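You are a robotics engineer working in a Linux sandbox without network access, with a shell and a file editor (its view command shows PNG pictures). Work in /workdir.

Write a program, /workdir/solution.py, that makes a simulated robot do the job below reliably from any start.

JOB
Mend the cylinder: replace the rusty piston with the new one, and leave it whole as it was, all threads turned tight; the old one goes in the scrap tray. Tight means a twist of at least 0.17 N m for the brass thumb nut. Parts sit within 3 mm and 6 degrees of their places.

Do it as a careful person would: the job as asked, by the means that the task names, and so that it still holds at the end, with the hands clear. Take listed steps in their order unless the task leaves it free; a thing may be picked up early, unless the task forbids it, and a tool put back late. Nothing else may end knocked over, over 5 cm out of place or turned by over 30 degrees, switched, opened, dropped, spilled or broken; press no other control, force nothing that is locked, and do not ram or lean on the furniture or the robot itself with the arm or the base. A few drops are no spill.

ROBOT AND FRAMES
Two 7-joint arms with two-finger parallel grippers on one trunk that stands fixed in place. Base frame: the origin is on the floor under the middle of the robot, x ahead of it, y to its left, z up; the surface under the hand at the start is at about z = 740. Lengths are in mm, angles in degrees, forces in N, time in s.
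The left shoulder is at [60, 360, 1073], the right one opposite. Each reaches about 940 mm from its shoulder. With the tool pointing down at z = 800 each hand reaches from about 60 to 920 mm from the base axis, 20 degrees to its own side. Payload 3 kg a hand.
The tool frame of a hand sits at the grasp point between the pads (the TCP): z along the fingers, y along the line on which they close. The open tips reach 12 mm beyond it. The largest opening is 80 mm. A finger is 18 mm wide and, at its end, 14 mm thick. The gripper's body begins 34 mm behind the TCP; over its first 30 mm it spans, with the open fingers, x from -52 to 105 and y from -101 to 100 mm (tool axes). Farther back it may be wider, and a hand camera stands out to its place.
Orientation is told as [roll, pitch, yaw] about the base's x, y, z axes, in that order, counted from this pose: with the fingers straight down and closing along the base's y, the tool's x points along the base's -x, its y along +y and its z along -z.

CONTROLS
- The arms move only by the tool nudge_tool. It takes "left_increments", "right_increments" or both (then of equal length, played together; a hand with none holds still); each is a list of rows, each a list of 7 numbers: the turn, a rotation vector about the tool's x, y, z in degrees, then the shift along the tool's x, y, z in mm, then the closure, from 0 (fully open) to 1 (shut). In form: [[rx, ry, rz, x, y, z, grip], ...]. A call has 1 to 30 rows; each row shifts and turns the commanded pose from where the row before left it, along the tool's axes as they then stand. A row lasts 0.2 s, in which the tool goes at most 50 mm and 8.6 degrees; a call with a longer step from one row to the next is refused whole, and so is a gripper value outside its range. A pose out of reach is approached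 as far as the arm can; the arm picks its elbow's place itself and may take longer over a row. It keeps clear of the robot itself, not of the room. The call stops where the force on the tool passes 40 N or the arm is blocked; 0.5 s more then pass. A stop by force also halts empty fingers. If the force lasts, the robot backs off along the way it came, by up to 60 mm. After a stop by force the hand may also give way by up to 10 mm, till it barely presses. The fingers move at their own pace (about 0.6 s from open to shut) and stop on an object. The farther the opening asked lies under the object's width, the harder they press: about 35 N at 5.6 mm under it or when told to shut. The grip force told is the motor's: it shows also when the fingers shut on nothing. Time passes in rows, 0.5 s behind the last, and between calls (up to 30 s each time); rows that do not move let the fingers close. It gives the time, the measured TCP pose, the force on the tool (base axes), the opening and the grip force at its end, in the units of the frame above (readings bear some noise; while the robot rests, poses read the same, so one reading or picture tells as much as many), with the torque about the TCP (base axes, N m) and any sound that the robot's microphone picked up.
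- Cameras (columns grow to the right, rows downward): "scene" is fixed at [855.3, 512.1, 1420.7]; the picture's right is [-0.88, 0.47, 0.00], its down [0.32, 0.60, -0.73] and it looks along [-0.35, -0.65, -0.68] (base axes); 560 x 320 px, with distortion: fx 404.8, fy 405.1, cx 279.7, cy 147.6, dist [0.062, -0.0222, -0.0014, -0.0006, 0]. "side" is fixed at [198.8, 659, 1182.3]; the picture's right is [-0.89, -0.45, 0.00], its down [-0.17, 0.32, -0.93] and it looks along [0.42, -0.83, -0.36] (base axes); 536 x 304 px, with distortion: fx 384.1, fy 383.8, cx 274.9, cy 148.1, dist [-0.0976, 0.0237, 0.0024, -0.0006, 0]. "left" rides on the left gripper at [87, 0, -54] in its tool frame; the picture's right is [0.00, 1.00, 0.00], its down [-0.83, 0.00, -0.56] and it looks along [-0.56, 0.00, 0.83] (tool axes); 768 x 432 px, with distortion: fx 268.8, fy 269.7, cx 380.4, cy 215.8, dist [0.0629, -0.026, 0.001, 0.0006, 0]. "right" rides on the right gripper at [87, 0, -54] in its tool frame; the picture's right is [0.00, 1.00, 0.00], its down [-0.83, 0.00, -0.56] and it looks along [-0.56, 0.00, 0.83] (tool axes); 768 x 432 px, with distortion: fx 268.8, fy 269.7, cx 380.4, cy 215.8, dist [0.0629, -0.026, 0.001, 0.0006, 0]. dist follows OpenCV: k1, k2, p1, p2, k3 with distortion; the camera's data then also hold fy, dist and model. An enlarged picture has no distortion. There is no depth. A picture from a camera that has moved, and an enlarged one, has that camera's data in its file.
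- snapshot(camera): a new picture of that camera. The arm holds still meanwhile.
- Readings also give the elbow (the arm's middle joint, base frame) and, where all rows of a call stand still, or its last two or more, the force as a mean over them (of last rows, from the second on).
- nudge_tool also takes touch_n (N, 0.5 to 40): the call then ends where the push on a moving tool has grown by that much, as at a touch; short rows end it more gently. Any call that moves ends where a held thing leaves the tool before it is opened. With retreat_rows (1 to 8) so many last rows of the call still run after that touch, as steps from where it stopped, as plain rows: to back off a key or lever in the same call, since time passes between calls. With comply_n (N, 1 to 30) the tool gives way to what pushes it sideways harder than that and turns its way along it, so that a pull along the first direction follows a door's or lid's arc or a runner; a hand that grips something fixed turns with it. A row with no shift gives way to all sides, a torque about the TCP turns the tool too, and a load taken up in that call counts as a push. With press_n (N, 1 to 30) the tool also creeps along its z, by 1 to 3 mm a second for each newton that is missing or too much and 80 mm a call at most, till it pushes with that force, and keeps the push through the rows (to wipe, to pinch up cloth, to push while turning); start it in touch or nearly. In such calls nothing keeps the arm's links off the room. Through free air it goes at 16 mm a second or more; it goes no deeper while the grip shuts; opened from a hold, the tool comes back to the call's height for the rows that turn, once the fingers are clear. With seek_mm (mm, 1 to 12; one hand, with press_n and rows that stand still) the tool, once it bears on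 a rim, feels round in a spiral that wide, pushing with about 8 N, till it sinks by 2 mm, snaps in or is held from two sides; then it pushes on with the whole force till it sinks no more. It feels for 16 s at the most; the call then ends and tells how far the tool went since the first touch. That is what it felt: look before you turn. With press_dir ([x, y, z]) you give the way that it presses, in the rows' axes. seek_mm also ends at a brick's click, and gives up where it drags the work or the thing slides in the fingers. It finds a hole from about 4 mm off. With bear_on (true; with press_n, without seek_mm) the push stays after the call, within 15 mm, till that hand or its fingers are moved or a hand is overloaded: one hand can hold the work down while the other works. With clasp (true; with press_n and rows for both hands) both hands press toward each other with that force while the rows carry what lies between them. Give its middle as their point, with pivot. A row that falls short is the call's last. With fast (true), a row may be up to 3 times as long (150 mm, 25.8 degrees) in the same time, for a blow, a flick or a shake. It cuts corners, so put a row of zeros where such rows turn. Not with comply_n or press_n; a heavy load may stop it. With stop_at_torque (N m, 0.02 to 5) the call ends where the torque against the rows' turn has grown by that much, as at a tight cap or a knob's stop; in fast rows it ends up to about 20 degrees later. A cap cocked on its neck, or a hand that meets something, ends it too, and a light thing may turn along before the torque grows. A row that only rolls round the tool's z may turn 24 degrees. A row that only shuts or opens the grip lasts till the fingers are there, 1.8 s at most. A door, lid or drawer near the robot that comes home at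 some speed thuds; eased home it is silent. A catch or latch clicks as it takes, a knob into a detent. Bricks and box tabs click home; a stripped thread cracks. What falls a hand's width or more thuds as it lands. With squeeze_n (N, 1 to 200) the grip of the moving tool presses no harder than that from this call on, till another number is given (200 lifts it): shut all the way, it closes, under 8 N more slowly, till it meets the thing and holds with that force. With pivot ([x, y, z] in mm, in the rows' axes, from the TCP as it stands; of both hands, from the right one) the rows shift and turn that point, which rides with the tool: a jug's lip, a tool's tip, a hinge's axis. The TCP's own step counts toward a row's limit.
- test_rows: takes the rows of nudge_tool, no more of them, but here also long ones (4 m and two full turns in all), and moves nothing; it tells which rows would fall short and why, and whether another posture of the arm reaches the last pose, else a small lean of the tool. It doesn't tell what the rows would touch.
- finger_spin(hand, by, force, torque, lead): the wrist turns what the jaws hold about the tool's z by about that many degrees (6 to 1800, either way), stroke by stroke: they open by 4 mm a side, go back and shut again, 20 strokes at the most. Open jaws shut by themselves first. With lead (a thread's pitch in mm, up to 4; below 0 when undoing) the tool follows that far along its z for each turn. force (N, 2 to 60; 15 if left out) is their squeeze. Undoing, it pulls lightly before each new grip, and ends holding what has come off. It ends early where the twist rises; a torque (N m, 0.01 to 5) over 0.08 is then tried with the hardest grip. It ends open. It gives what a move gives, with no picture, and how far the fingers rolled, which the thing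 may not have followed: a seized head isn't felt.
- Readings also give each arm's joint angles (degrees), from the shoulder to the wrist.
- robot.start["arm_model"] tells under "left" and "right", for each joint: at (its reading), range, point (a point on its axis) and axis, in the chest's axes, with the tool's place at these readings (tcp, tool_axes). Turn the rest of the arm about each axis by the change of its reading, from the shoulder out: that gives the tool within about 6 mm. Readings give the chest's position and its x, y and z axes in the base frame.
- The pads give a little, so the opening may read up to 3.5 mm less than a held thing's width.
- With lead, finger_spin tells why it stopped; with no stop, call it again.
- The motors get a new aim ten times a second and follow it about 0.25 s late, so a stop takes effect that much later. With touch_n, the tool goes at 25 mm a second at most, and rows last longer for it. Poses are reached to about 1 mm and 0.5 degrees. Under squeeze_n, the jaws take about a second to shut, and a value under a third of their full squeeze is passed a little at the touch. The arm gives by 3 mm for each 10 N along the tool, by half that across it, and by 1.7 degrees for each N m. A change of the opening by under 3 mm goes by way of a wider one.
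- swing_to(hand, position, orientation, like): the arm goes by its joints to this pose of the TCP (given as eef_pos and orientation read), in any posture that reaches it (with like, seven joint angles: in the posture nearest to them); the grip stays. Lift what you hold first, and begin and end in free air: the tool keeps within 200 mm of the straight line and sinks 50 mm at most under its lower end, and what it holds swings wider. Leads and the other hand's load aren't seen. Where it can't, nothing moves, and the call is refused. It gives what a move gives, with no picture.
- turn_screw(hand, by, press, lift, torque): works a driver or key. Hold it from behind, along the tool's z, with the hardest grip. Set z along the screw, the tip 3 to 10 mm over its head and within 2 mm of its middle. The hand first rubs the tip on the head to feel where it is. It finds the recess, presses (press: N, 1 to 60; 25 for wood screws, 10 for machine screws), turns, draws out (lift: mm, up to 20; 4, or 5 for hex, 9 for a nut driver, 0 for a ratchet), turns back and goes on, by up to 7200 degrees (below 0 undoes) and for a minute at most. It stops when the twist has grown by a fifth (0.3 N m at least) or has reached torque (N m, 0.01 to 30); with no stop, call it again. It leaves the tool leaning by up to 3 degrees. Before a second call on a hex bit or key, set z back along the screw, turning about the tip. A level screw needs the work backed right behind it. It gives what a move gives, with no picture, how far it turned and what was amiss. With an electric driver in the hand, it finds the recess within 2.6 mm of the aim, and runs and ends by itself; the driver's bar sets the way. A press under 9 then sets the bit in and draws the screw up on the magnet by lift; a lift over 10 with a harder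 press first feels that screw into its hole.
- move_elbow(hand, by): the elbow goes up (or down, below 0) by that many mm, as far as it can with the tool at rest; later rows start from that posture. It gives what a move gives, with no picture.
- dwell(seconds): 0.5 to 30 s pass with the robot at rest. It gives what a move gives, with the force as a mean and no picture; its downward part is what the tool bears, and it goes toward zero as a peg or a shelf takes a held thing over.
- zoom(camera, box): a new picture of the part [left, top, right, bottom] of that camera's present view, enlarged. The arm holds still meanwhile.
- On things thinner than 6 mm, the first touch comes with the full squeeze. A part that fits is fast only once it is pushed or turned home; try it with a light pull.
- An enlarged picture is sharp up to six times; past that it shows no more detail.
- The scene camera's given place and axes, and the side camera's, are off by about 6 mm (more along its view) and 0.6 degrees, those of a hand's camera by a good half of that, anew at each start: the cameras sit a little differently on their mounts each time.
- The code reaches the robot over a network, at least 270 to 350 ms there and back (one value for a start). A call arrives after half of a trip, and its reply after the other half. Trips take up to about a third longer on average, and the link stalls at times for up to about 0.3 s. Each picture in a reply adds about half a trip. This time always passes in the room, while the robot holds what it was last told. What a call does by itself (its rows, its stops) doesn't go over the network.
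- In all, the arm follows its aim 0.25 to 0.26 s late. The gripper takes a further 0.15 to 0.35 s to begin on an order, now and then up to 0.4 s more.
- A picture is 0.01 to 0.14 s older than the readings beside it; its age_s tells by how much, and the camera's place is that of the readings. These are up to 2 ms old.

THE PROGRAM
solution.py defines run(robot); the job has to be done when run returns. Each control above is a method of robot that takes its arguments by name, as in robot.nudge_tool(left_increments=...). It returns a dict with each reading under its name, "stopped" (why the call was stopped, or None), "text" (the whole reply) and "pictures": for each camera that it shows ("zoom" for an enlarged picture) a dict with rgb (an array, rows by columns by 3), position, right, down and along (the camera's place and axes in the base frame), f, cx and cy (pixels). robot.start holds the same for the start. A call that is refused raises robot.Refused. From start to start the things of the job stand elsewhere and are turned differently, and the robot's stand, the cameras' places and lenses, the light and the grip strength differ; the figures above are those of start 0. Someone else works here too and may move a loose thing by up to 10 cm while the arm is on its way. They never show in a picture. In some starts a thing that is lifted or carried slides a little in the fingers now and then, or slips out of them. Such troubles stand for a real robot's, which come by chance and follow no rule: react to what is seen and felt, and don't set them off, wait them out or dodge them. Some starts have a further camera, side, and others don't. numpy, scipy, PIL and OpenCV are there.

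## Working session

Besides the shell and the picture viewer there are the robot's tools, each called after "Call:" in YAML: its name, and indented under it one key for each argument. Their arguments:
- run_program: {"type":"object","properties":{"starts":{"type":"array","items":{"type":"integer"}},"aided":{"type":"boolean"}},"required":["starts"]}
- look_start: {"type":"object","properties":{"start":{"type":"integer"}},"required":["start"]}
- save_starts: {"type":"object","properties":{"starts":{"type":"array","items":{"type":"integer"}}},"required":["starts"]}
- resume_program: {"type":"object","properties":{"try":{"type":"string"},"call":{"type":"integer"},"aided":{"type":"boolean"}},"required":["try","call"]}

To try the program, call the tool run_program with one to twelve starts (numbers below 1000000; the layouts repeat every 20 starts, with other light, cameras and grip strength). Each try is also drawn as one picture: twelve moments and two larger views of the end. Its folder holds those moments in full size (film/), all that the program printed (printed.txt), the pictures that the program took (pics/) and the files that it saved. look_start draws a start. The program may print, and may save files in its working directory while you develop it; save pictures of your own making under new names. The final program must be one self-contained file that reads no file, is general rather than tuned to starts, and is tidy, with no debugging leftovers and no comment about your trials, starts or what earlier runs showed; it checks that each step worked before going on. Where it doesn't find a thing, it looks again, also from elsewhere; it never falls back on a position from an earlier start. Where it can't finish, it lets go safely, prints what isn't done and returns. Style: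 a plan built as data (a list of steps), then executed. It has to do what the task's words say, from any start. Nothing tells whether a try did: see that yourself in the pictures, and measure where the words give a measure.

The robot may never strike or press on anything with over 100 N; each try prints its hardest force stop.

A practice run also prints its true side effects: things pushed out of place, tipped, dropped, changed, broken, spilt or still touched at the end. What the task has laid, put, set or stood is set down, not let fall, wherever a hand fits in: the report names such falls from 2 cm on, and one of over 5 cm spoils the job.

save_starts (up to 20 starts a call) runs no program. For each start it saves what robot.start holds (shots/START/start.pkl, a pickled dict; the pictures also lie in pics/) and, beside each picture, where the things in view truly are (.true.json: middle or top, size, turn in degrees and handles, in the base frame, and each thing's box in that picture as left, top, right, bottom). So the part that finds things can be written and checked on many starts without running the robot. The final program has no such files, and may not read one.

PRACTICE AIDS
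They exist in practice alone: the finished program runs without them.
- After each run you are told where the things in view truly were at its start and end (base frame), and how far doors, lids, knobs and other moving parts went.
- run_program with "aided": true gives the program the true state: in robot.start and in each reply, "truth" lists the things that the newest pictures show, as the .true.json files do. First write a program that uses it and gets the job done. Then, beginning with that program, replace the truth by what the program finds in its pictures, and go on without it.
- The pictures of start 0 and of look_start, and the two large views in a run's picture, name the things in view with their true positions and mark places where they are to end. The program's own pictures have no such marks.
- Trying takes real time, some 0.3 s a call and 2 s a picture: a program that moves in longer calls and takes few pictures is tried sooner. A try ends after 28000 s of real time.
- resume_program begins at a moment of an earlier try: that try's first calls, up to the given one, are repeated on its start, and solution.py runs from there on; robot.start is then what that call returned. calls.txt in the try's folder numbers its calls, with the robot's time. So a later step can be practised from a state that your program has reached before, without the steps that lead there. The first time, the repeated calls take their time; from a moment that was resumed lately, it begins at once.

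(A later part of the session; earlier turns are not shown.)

View /workdir/runs/014_start46/film.png

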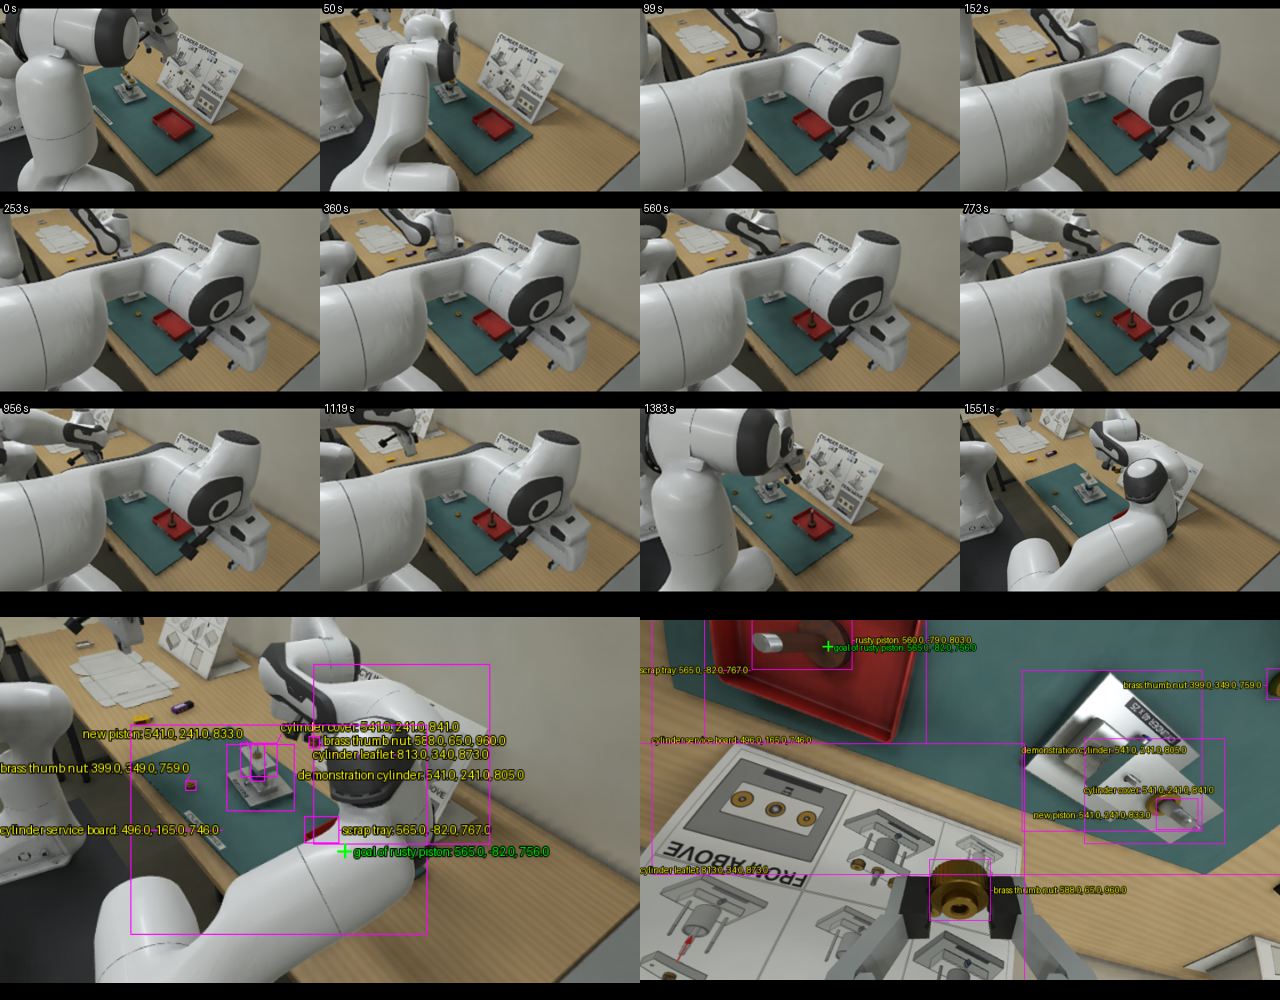

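```bash
cd /workdir && wc -l src/p*.py && cat src/p1.py src/p2.py
```

```text
  217 src/p1.py
  335 src/p2.py
  201 src/p3.py
  324 src/p4.py
  538 src/p5.py
 1615 total
"""Mend the demonstration cylinder: swap its rusty piston for the new one.

The hand cameras are calibrated on the thumb nuts, every part is looked at
just before it is gripped or fitted, and every step checks its own result.
Lengths are in mm, angles in degrees; a pose is a 4 x 4 matrix in the base frame.
"""
from dataclasses import dataclass
from itertools import product

import cv2
import numpy as np
from scipy.ndimage import map_coordinates
from scipy.optimize import least_squares
from scipy.spatial import KDTree
from scipy.spatial.transform import Rotation


class Setback(Exception):
    """A step did not work out and may be tried again."""


# ---------------------------------------------------------------- geometry

def frame(shift=(0, 0, 0), turn=(0, 0, 0)):
    """The pose with this position and this rotation vector."""
    pose = np.eye(4)
    pose[:3, :3] = cv2.Rodrigues(np.radians(np.array(turn, float)))[0]
    pose[:3, 3] = shift
    return pose


def upright(position, yaw=0.0):
    return frame(position, (0, 0, yaw))


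def raised(pose, by):
    return frame((0, 0, by)) @ pose


def inverse(pose):
    return np.linalg.inv(pose)


def apply(pose, points):
    return np.asarray(points, float) @ pose[:3, :3].T + pose[:3, 3]


def along_axes(pose, vector):
    """The parts of a vector along the x, y and z of a pose, or of many at once."""
    return np.einsum("...i,...ij->j...", vector, pose[..., :3, :3])


def turn_of(pose):
    return np.degrees(Rotation.from_matrix(pose[:3, :3]).as_rotvec())


def yaw_of(pose):
    return np.degrees(np.arctan2(pose[..., 1, 0] - pose[..., 0, 1], pose[..., 0, 0] + pose[..., 1, 1]))


def tilt_of(pose):
    return np.degrees(np.arccos(np.clip(pose[..., 2, 2], -1, 1)))


def apart(one, other):
    return np.linalg.norm(one[:3, 3] - other[:3, 3])


def turned(one, other):
    return np.linalg.norm(turn_of(inverse(one) @ other))


def nearest_angle(angle, to, period=360.0):
    return angle + period * np.round((to - angle) / period)


FINGERS_DOWN = np.diag([-1.0, 1.0, -1.0, 1.0])
TURNS = np.array([frame(turn=(0, 0, yaw)) for yaw in range(0, 360, 15)])


def tool_pose(position, yaw, lean=0.0):
    """The tool pointing down; a positive lean swings the fingers away from the camera."""
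    return upright(position, yaw) @ frame(turn=(0, -lean, 0)) @ FINGERS_DOWN


def tool_yaw(tool):
    return yaw_of(tool @ FINGERS_DOWN)


def lean_of(tool):
    return 180 - tilt_of(tool)


def withdrawn(tool, by):
    return tool @ frame((0, 0, -by))


COMPASS = np.array([[np.cos(a), np.sin(a)] for a in np.radians(np.arange(0, 360, 5))])


def lathe(*profile, every=1):
    """Points on a round body with these (radius, height) circles."""
    ring = COMPASS[::every]
    return np.concatenate([np.c_[r * ring, np.full(len(ring), z)] for r, z in profile])


def slab(half_x, half_y, heights, corner=0.0):
    """Points on a box with rounded upright edges."""
    ring = np.sign(COMPASS + 1e-9) * [half_x - corner, half_y - corner] + corner * COMPASS
    return np.concatenate([np.c_[ring, np.full(len(ring), z)] for z in heights])


def lattice(low, high, spacing=9.0):
    """Points all through the box between two corners."""
    return np.array(list(product(*(np.linspace(a, b, int(np.ceil((b - a) / spacing)) + 1) for a, b in zip(low, high)))))


def sheet(half_x, half_y, height):
    return lattice((-half_x, -half_y, height), (half_x, half_y, height))


# ---------------------------------------------------------------- the things of the job

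@dataclass(frozen=True)
class Hold:
    """A place on a thing for the pads."""
    centre: tuple
    width: float
    opening: float      # of the jaws on their way to it
    short: float = 0.0  # the TCP stops this far short of the centre
    roll: float = 0.0   # about the thing's x; at 0 the jaws close along its y

    def grip(self, yaw, lean):
        """The thing's pose in the frame of a tool that holds it here."""
        return inverse(withdrawn(frame(self.centre, (self.roll, 0, 0)) @ tool_pose((0, 0, 0), yaw, lean), self.short))


@dataclass(frozen=True, eq=False)
class Kind:
    """A sort of thing; its origin is the middle of its foot."""
    colour: str
    hull: np.ndarray        # its coloured patch stays inside the outline of these points
    core: np.ndarray        # and covers the outline of these
    skin: np.ndarray        # points all over it, for a hand to miss
    holds: tuple = ()       # the first is the one for fitting it
    leans: tuple = (0,)     # at which it may be gripped for that
    is_round: bool = True

    @property
    def middle(self):
        return (self.hull.min(0) + self.hull.max(0)) / 2


TABLE_LEVEL = 740.0
MAT_LEVEL = TABLE_LEVEL + 12.0
LEAFLET_GAP, LEAFLET_SLOPE, LEAFLET_TOP = 20.0, np.radians(26), 1005.0  # it leans back from behind the mat
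TRAY_HALF, TRAY_FLOOR = np.array([80.0, 60.0]), 4.0
BASE_PLATE = (80.0, 60.0, 14.5)     # half x, half y and height of the bare metal faces
COVER_PLATE = (58.0, 25.0, 20.0)
STUD_OFFSET = 44.0                  # from the bore's axis, along the cylinder's x
PISTON_SEAT, COVER_SEAT, NUT_SEAT = 34.0, 76.0, 96.0
BARREL_TOP, STUD_TOP, ROD_TOP = 82.0, 107.0, 128.0
THREAD_LENGTH, THREAD_PITCH = 6.08, 1.0

CYLINDER_SKIN = np.concatenate([sheet(*BASE_PLATE), sheet(58, 25, PISTON_SEAT), sheet(8, 45, PISTON_SEAT),
                                lathe((25.0, BARREL_TOP), every=4),
                                *(lathe((3.0, STUD_TOP), every=18) + (side * STUD_OFFSET, 0, 0) for side in (-1, 1))])

NUT_RIM = ((11.8, 15.0), (12.4, 14.2))
NUT = Kind("brass", lathe(*NUT_RIM, (12.4, 3.5)), lathe(*NUT_RIM),
           lathe((7.0, 0.0), (12.4, 3.5), (12.4, 15.0), (4.0, 15.0), every=6),
           (Hold((0, 0, 9.25), 24.4, 33.0, 5.75), Hold((0, 0, 12.0), 24.4, 33.0, 7.5),
            *(Hold((0, 0, 7.5), 14.6, 26.0, 8.0, roll) for roll in (90, -90))))

BUSH_RIM = ((11.0, 26.0), (11.6, 25.2))
COVER = Kind("brass", lathe(*BUSH_RIM, (11.6, 20.0)), lathe(*BUSH_RIM),
             np.r_[sheet(*COVER_PLATE), sheet(*COVER_PLATE[:2], 6.0), lathe((19.5, 0.0), (11.6, 26.0), every=6)],
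             tuple(Hold((x, 0, 13.0), 49.6, 68.0, 8.0) for x in (0, 27, -27)), is_round=False)

PISTON_HEAD = ((18.8, 0.0), (19.5, 0.8), (19.5, 16.2), (18.8, 17.0))
PISTON_ROD = tuple((6.0, z) for z in range(24, 95, 10))
PISTON_BODY = (lathe((19.5, 0.0), (19.5, 17.0), (12.0, 17.0), *PISTON_ROD, every=6),
               (Hold((0, 0, 72.0), 11.4, 34.0), Hold((0, 0, 39.0), 11.4, 30.0, 2.5),
                *(Hold((0, 0, 8.5), 38.6, 58.0, short) for short in (1.0, 6.0)),
                *(Hold((0, 0, 8.5), 16.6, 32.0, 21.0, roll) for roll in (90, -90))),
               (0, 12, 24, -12))
NEW_PISTON = Kind("blue", lathe(*PISTON_HEAD), lathe(*PISTON_HEAD), *PISTON_BODY)
RUSTY_PISTON = Kind("rust", lathe(*PISTON_HEAD, (6.0, 80.0)), lathe(*PISTON_HEAD, (6.0, 80.0)), *PISTON_BODY)

TRAY_SHELL = np.r_[slab(*TRAY_HALF - 3, (0,), 10), slab(*TRAY_HALF, (30,), 10)]
TRAY = Kind("red", TRAY_SHELL, TRAY_SHELL,
            np.r_[sheet(*TRAY_HALF, TRAY_FLOOR), [p for p in sheet(*TRAY_HALF, 30) if (abs(p[:2]) == TRAY_HALF).any()]],
            is_round=False)


@dataclass(eq=False)
class Thing:
    name: str
    kind: Kind
    seat: np.ndarray = None     # its place in the cylinder's frame
    entry: float = 0.0          # how far over that place it first meets the cylinder
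    fitted: bool = False        # whether it is on the cylinder
    proud: float = 0.0          # how far over its place it then sits
    pose: np.ndarray = None     # where it was last seen while loose
    sure: bool = False          # whether that pose was measured from close by


@dataclass(eq=False)
class Load:
    """One way to have a thing in the fingers."""
    thing: Thing
    hold: Hold
    grip: np.ndarray            # the thing's pose in the tool's frame
    exact: bool = False         # whether that is known well enough to fit the thing
    seen: np.ndarray = None     # the same pose as the camera last made it out


# ---------------------------------------------------------------- pictures

MAT_COLOUR = np.array([0.67, 1.0, 0.97])


@dataclass
class Patch:
    """A connected area of one colour, in undistorted picture coordinates at unit distance."""
    edge: np.ndarray
    middle: np.ndarray
    area: float


def middle_and_area(outline):
    """Of an outline given in thousandths."""
    moments = cv2.moments(outline)
    area = max(moments["m00"], 1e-9)
    return np.array([moments["m10"], moments["m01"]]) / area / 1000, area / 1e6


def white_balance(picture, otherwise):
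    """The gains that give the mat its own colour in this camera."""
    pixels = picture["rgb"].reshape(-1, 3).astype(float)
    r, g, b = pixels.T
    on_mat = (g - r > 0.1 * (g + r + 10)) & (abs(b - g) < 0.15 * (b + g + 10)) & (g > 30)
    if on_mat.mean() < 0.05:
        return otherwise
    seen = np.median(pixels[on_mat], axis=0)
    return MAT_COLOUR * seen[1] / seen


def camera_pose(picture):
    pose = frame(picture["position"])
    axes = np.array([picture["right"], picture["down"], picture["along"]]).T
    pose[:3, :3] = Rotation.from_matrix(axes).as_matrix()
    return pose


class Lens:
    def __init__(self, picture):
        self.focal = np.array([picture["f"], picture.get("fy", picture["f"])], float)
        self.centre = np.array([picture["cx"], picture["cy"]], float)
        self.bend = np.array(picture.get("dist", np.zeros(5)), float)
        self.size = np.array(picture["rgb"].shape[1::-1])

    def pixels(self, points):
        """Where points, given in the camera's frame, show; far outside if they do not."""
        x, y = (points[..., i] / np.maximum(points[..., 2], 1e-3) for i in (0, 1))
        k1, k2, p1, p2, k3 = self.bend
        shrink = np.minimum(1.0, 2.0 / np.maximum(np.hypot(x, y), 1e-9))
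        x, y = x * shrink, y * shrink
        rr = x * x + y * y
        radial = 1 + rr * (k1 + rr * (k2 + rr * k3))
        bent = np.stack([x * radial + 2 * p1 * x * y + p2 * (rr + 2 * x * x),
                         y * radial + 2 * p2 * x * y + p1 * (rr + 2 * y * y)], axis=-1)
        return bent / shrink[..., None] * self.focal + self.centre

    def rays(self, pixels):
        bent = (np.asarray(pixels, float) - self.centre) / self.focal
        return cv2.undistortPoints(bent.reshape(-1, 1, 2), np.eye(3), self.bend).reshape(-1, 2)


class View:
    """A picture, reduced to two colour contrasts, with the pose of its camera."""

    def __init__(self, picture, gains, correction=np.eye(4)):
        self.lens = Lens(picture)
        self.given = camera_pose(picture)
        self.pose = self.given @ correction
        r, g, b = cv2.split(cv2.GaussianBlur((picture["rgb"] * gains).astype(np.float32), (0, 0), 0.7))
        self.warm = (r - g) / (r + g + 10)
        self.yellow = (g - b) / (g + b + 10)
        self.light = g

    def mask(self, colour):
        warm, yellow = self.warm, self.yellow
        return {
            "mat": lambda: (warm < -0.11) & (abs(yellow) < 0.1),
            "metal": lambda: (abs(warm + 0.01) < 0.07) & (abs(yellow) < 0.1),
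            "wood": lambda: (warm > 0.03) & (yellow > 0.09),
            "brass": lambda: (yellow > 0.31) & (warm > -0.12) & (warm < 0.22),
            "blue": lambda: (yellow < -0.13) & (warm < -0.08),
            "red": lambda: warm > 0.33,
            "rust": lambda: (warm > 0.11) & (warm < 0.36) & (yellow > 0.04) & (yellow < 0.3) & (yellow < 1.4 * warm),
        }[colour]().astype(np.uint8)

    def sample(self, image, points, outside=np.nan):
        """The values of an image of this view at points in the room."""
        pixels = self.lens.pixels(apply(inverse(self.pose), points))
        return map_coordinates(image.astype(np.float32), [pixels[..., 1], pixels[..., 0]], order=1, cval=outside)

    def at_height(self, ray, height):
        direction = self.pose[:3, :3] @ [*ray, 1.0]
        return self.pose[:3, 3] + direction * (height - self.pose[2, 3]) / min(direction[2], -1e-3)

    def flattened(self, points):
        """Points in the room as undistorted picture coordinates."""
        local = apply(inverse(self.pose), points)
        return local[:, :2] / np.maximum(local[:, 2:], 1e-3)

    def patches(self, colour, near, but=()):
        """The patches of a colour, outside the outlines of the point sets `but`.

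        Gaps and specks of 2 mm at the point `near` are smoothed away.
        """
        scale = self.lens.focal[0] / max(apply(inverse(self.pose), near)[2], 60.0)
        brush = cv2.getStructuringElement(cv2.MORPH_ELLIPSE, (2 * int(1.2 * scale + 0.5) + 1,) * 2)
        mask = self.mask(colour)
        for points in but:
            pixels = self.lens.pixels(apply(inverse(self.pose), points))
            cv2.fillConvexPoly(mask, cv2.convexHull(np.clip(pixels, -1e4, 1e4).round().astype(np.int32)), 0)
        mask = cv2.morphologyEx(cv2.morphologyEx(mask, cv2.MORPH_CLOSE, brush), cv2.MORPH_OPEN, brush)
        found = []
        for contour in cv2.findContours(mask, cv2.RETR_EXTERNAL, cv2.CHAIN_APPROX_NONE)[0]:
            if len(contour) < 12:
                continue
            hull = cv2.convexHull(contour)
            points = contour[::max(1, len(contour) // 150), 0].astype(float)
            inside = np.all((points > 1) & (points < self.lens.size - 2), axis=1)
            outer = np.array([cv2.pointPolygonTest(hull, tuple(p), True) < 1 + 0.4 * scale for p in points])
            if (inside & outer).sum() < 8:
                continue
            points = points[inside & outer]
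            outward = points - hull[:, 0].mean(0)
            points += 0.5 * outward / np.maximum(np.linalg.norm(outward, axis=1, keepdims=True), 1)
            outline = self.lens.rays(hull[:, 0]).astype(np.float32) * 1000
            found.append(Patch(self.lens.rays(points), *middle_and_area(outline)))
        return found

    def silhouette(self, points):
        """The outline of points in the room, in thousandths of undistorted picture coordinates."""
        return cv2.convexHull(self.flattened(points).astype(np.float32) * 1000)

    def match(self, patch, kind, pose):
        """How many mm a patch lies from where a thing would show, and what share of its area it has."""
        middle, area = middle_and_area(self.silhouette(apply(pose, kind.hull)))
        depth = apply(inverse(self.pose) @ pose, kind.middle)[2]
        return np.linalg.norm(patch.middle - middle) * abs(depth), patch.area / area

    def patch_of(self, kind, pose, within, but=()):
        """The patch that shows a thing expected at this pose, or None."""
        matches = [(*self.match(patch, kind, pose), patch)
                   for patch in self.patches(kind.colour, apply(pose, kind.middle), but)]
        matches = [(distance, patch) for distance, share, patch in matches if distance < within and 0.4 < share < 2.2]
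        return min(matches, key=lambda match: match[0])[1] if matches else None

    def sightings(self, kind, but):
        """Poses of all that could be this kind of thing standing on the mat, with their patches."""
        found = [(upright(self.at_height(patch.middle, MAT_LEVEL + kind.middle[2]) - kind.middle), patch)
                 for patch in self.patches(kind.colour, self.at_height((0, 0), MAT_LEVEL), but)]
        return [(pose, patch) for pose, patch in found if 0.45 < self.match(patch, kind, pose)[1] < 2.0]


def outline_miss(camera, edge, kind, pose):
    """By what angle, in radians, each ray of a patch's edge misses the outline of a thing."""
    def beyond(points):
        local = apply(inverse(camera) @ pose, points)
        flat = local[:, :2] / np.maximum(local[:, 2:], 1.0)
        corners = flat[cv2.convexHull(flat.astype(np.float32), returnPoints=False)[:, 0]]
        normals = (np.roll(corners, -1, axis=0) - corners) @ [[0, -1], [1, 0]]
        normals /= np.linalg.norm(normals, axis=1, keepdims=True) + 1e-12
        return (edge @ normals.T - (corners * normals).sum(1)).max(1)
    return np.maximum(beyond(kind.hull), 0) + np.minimum(beyond(kind.core), 0)


def solve(misses, patches, spread, tolerance):
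    """The values near zero that fit most misses to this tolerance, and the typical miss that is left.

    Errors along an edge hang together, so a patch counts as eight measurements.
    """
    def descend(start, scale):
        def residuals(values):
            miss = misses(values * spread)
            softened = np.sign(miss) * scale * np.sqrt(np.log1p((miss / scale) ** 2))
            return np.r_[softened * np.sqrt(8 * patches / len(miss)) / tolerance, values]
        return least_squares(residuals, start, ftol=1e-3, xtol=1e-4, max_nfev=25)

    zero = np.zeros(len(spread))
    best = min((descend(start, tolerance) for start in (zero, descend(zero, 30 * tolerance).x)), key=lambda fit: fit.cost)
    return best.x * spread, np.percentile(abs(misses(best.x * spread)), 70)


def fit_outline(kind, seen, guess, spread, tolerance=0.3, axes=None):
    """Fit a pose to (view, patch) pairs; gives it and the typical miss in mm.

    `spread` says how far it may stray from the guess: three shifts and three turns
    in the frame `axes`, else in the thing's own about its middle; 0 holds one fast.
    """
    spread = np.array(spread, float)
    axes = guess @ frame(kind.middle) if axes is None else axes
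    within = inverse(axes) @ guess
    ranges = [apart(view.pose, guess @ frame(kind.middle)) for view, _ in seen]

    def pose_at(values):
        change = np.zeros(6)
        change[spread > 0] = values
        return axes @ frame(change[:3], change[3:]) @ within

    def misses(values):
        return np.concatenate([distance * outline_miss(view.pose, patch.edge, kind, pose_at(values))
                               for (view, patch), distance in zip(seen, ranges)])

    values, miss = solve(misses, len(seen), spread[spread > 0], tolerance)
    return pose_at(values), miss


def fit_cameras(seen, cylinder):
    """Fit the cameras' mounting errors and the cylinder's pose to (camera, view, patch, nut) sightings."""
    cameras = sorted({camera for camera, *_ in seen})

    def unpack(values):
        corrections = {camera: frame(v[:3], v[3:]) for camera, v in zip(cameras, values[3:].reshape(-1, 6))}
        return corrections, cylinder @ upright((*values[:2], 0), values[2])

    def misses(values):
        corrections, pose = unpack(values)
        return np.concatenate([apart(view.given, cylinder @ nut.seat)
                               * outline_miss(view.given @ corrections[camera], patch.edge[::3], NUT, pose @ nut.seat)
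                               for camera, view, patch, nut in seen])

    values, miss = solve(misses, len(seen), np.array([15, 15, 3] + [4, 4, 4, 0.4, 0.4, 0.4] * len(cameras)), 0.2)
    return (*unpack(values), miss)


def crossing(seen):
    """The point nearest to the rays through the middles of (view, patch) pairs."""
    matrix, vector = np.zeros((3, 3)), np.zeros(3)
    for view, patch in seen:
        ray = view.pose[:3, :3] @ [*patch.middle, 1.0]
        across = np.eye(3) - np.outer(ray, ray) / (ray @ ray)
        matrix, vector = matrix + across, vector + across @ view.pose[:3, 3]
    return np.linalg.solve(matrix, vector)


def search_plate(view, plate, level, xs, ys):
    """The likeliest pose of a bare metal rectangle on the mat, and its score from 0 to 1."""
    half_x, half_y, top = plate
    cell = xs[1] - xs[0]
    points = np.stack([*np.meshgrid(xs, ys, indexing="ij"), np.full((len(xs), len(ys)), level + top)], axis=-1)
    mat, metal = (view.sample(view.mask(colour), points, 0.0) for colour in ("mat", "metal"))
    count = int((np.hypot(half_x, half_y) + 12) / cell)
    u, v = np.meshgrid(*[np.arange(-count, count + 1) * cell] * 2, indexing="ij")
    best = (None, 0.0)
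    for yaw in range(0, 180, 4):
        c, s = np.cos(np.radians(yaw)), np.sin(np.radians(yaw))
        out = np.maximum(abs(c * u + s * v) - half_x, abs(c * v - s * u) - half_y)
        inner, outer = ((ring / ring.sum()).astype(np.float32) for ring in ((out < 0) & (out > -10), (out > 0) & (out < 10)))
        score = (cv2.filter2D(metal - mat, -1, inner, borderType=cv2.BORDER_CONSTANT)
                 + cv2.filter2D(mat - metal, -1, outer, borderType=cv2.BORDER_CONSTANT)) / 2
        i, j = np.unravel_index(score.argmax(), score.shape)
        if score[i, j] > best[1]:
            best = (upright((xs[i], ys[j], level), yaw), float(score[i, j]))
    return best


def fit_plate(view, plate, guess, screen=None):
    """Fit an upright pose to the edges where a metal rectangle meets the mat; None if too few show.

    Edges behind or right beside the outline of the points `screen` do not count.
    """
    *half, top = plate
    spots, normals = [], []
    for axis in (0, 1):
        along = np.arange(5 - half[1 - axis], half[1 - axis] - 4, 2.0)
        for sign in (-1, 1):
            spots += [np.roll([sign * half[axis], a], axis) for a in along]
            normals += [np.roll([sign, 0], axis)] * len(along)
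    spots, normals = np.array(spots), np.array(normals, float)
    if screen is not None:
        outline = view.silhouette(screen)
        rays = view.flattened(apply(guess, np.c_[spots, np.full(len(spots), top)]))
        shown = [cv2.pointPolygonTest(outline, tuple(1000 * ray), True) < -35 for ray in rays]
        spots, normals = spots[shown], normals[shown]
    slopes = np.c_[normals, np.radians(spots[:, 0] * normals[:, 1] - spots[:, 1] * normals[:, 0]), np.ones(len(spots))]
    pose = guess
    for span in (9.0, 5.0, 3.5):
        lines = spots[:, None] + normals[:, None] * np.linspace(-span, span, 41)[:, None]
        warm = view.sample(view.warm, apply(pose, np.dstack([lines, np.full(lines.shape[:2], top)])))
        inner, outer = warm[:, :5].mean(1), warm[:, -5:].mean(1)
        clear = np.isfinite(warm).all(1) & (abs(inner + 0.01) < 0.065) & (outer < -0.12)
        if clear.sum() < 20:
            return None
        share = (warm[clear] - outer[clear, None]) / (inner - outer)[clear, None]
        edge = span * (2 * np.clip((share - 0.3) / 0.4, 0, 1).mean(1) - 1)
        fit = least_squares(lambda v: np.r_[slopes[clear] @ v - edge, 3 * (v[3] - 0.3)], np.zeros(4),
                            loss="cauchy", f_scale=span / 12)
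        pose = pose @ upright((*fit.x[:2], 0), fit.x[2])
    agreeing = abs(normals[clear][abs(fit.fun[:-1]) < 0.6]).sum(0)
    return pose if agreeing.min() >= 10 and agreeing.sum() >= 0.3 * len(spots) else None


def lying(middle, kind, yaw, tilt):
    """The pose of a thing whose middle is at a point and whose axis tilts toward a bearing."""
    return upright(middle, yaw) @ frame(turn=(0, tilt, 0)) @ frame(-kind.middle)


def with_level_y(pose, kind):
    """The same pose of a round thing, turned about its axis until its y axis is level."""
    return lying(apply(pose, kind.middle), kind, np.degrees(np.arctan2(pose[1, 2], pose[0, 2])), tilt_of(pose))


def measure(kind, seen, before):
    """The pose of a thing that shows in several close views, however it lies; None if it is something else."""
    middle = crossing(seen)
    pose, miss = fit_outline(kind, seen, lying(middle, kind, 0, 0), (20, 20, 20, 0, 0, 0))
    if miss > 0.5:
        fits = [fit_outline(kind, seen, lying(middle, kind, yaw, tilt), (20, 20, 20, 60, 60, 0))
                for yaw in range(0, 360, 60) for tilt in (30, 80)]
        pose, miss = min(fits, key=lambda fit: fit[1])
        pose = with_level_y(pose, kind)
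    if miss > 1.5:
        return None
    if kind is NEW_PISTON:
        def rod_shows(pose):
            rod = apply(pose, [(0, 0, z) for z in range(30, 90, 4)])
            return (rod[:, 2].min() > TABLE_LEVEL) + np.mean([view.sample(view.mask("metal"), rod, 0.0) for view, _ in seen])
        pose = max(pose, pose @ frame((0, 0, 17), (0, 180, 0)), key=rod_shows)
    if kind is COVER:
        pose = pose @ frame(turn=(0, 0, nearest_angle(cover_turn(seen, pose), yaw_of(before) - yaw_of(pose), 180)))
    return pose


def cover_turn(seen, pose):
    """By what angle about its bush the cover's long edges are turned from this pose."""
    half_x, half_y, top = COVER_PLATE
    edges = [(x, side * half_y, top) for side in (-1, 1) for x in np.arange(4 - half_x, half_x, 4)]
    outward = np.sign(edges) * (0, 1.5, 0)

    def contrast(turn):
        inner, outer = (apply(pose @ frame(turn=(0, 0, turn)), edges + side * outward) for side in (-1, 1))
        return sum(np.minimum(abs(view.sample(image, inner, 0.0) - view.sample(image, outer, 0.0)), most).mean() / most
                   for view, _ in seen for image, most in ((view.warm, 0.12), (view.light, 25.0)))
    return max(np.arange(0, 180, 1.0), key=contrast)
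```

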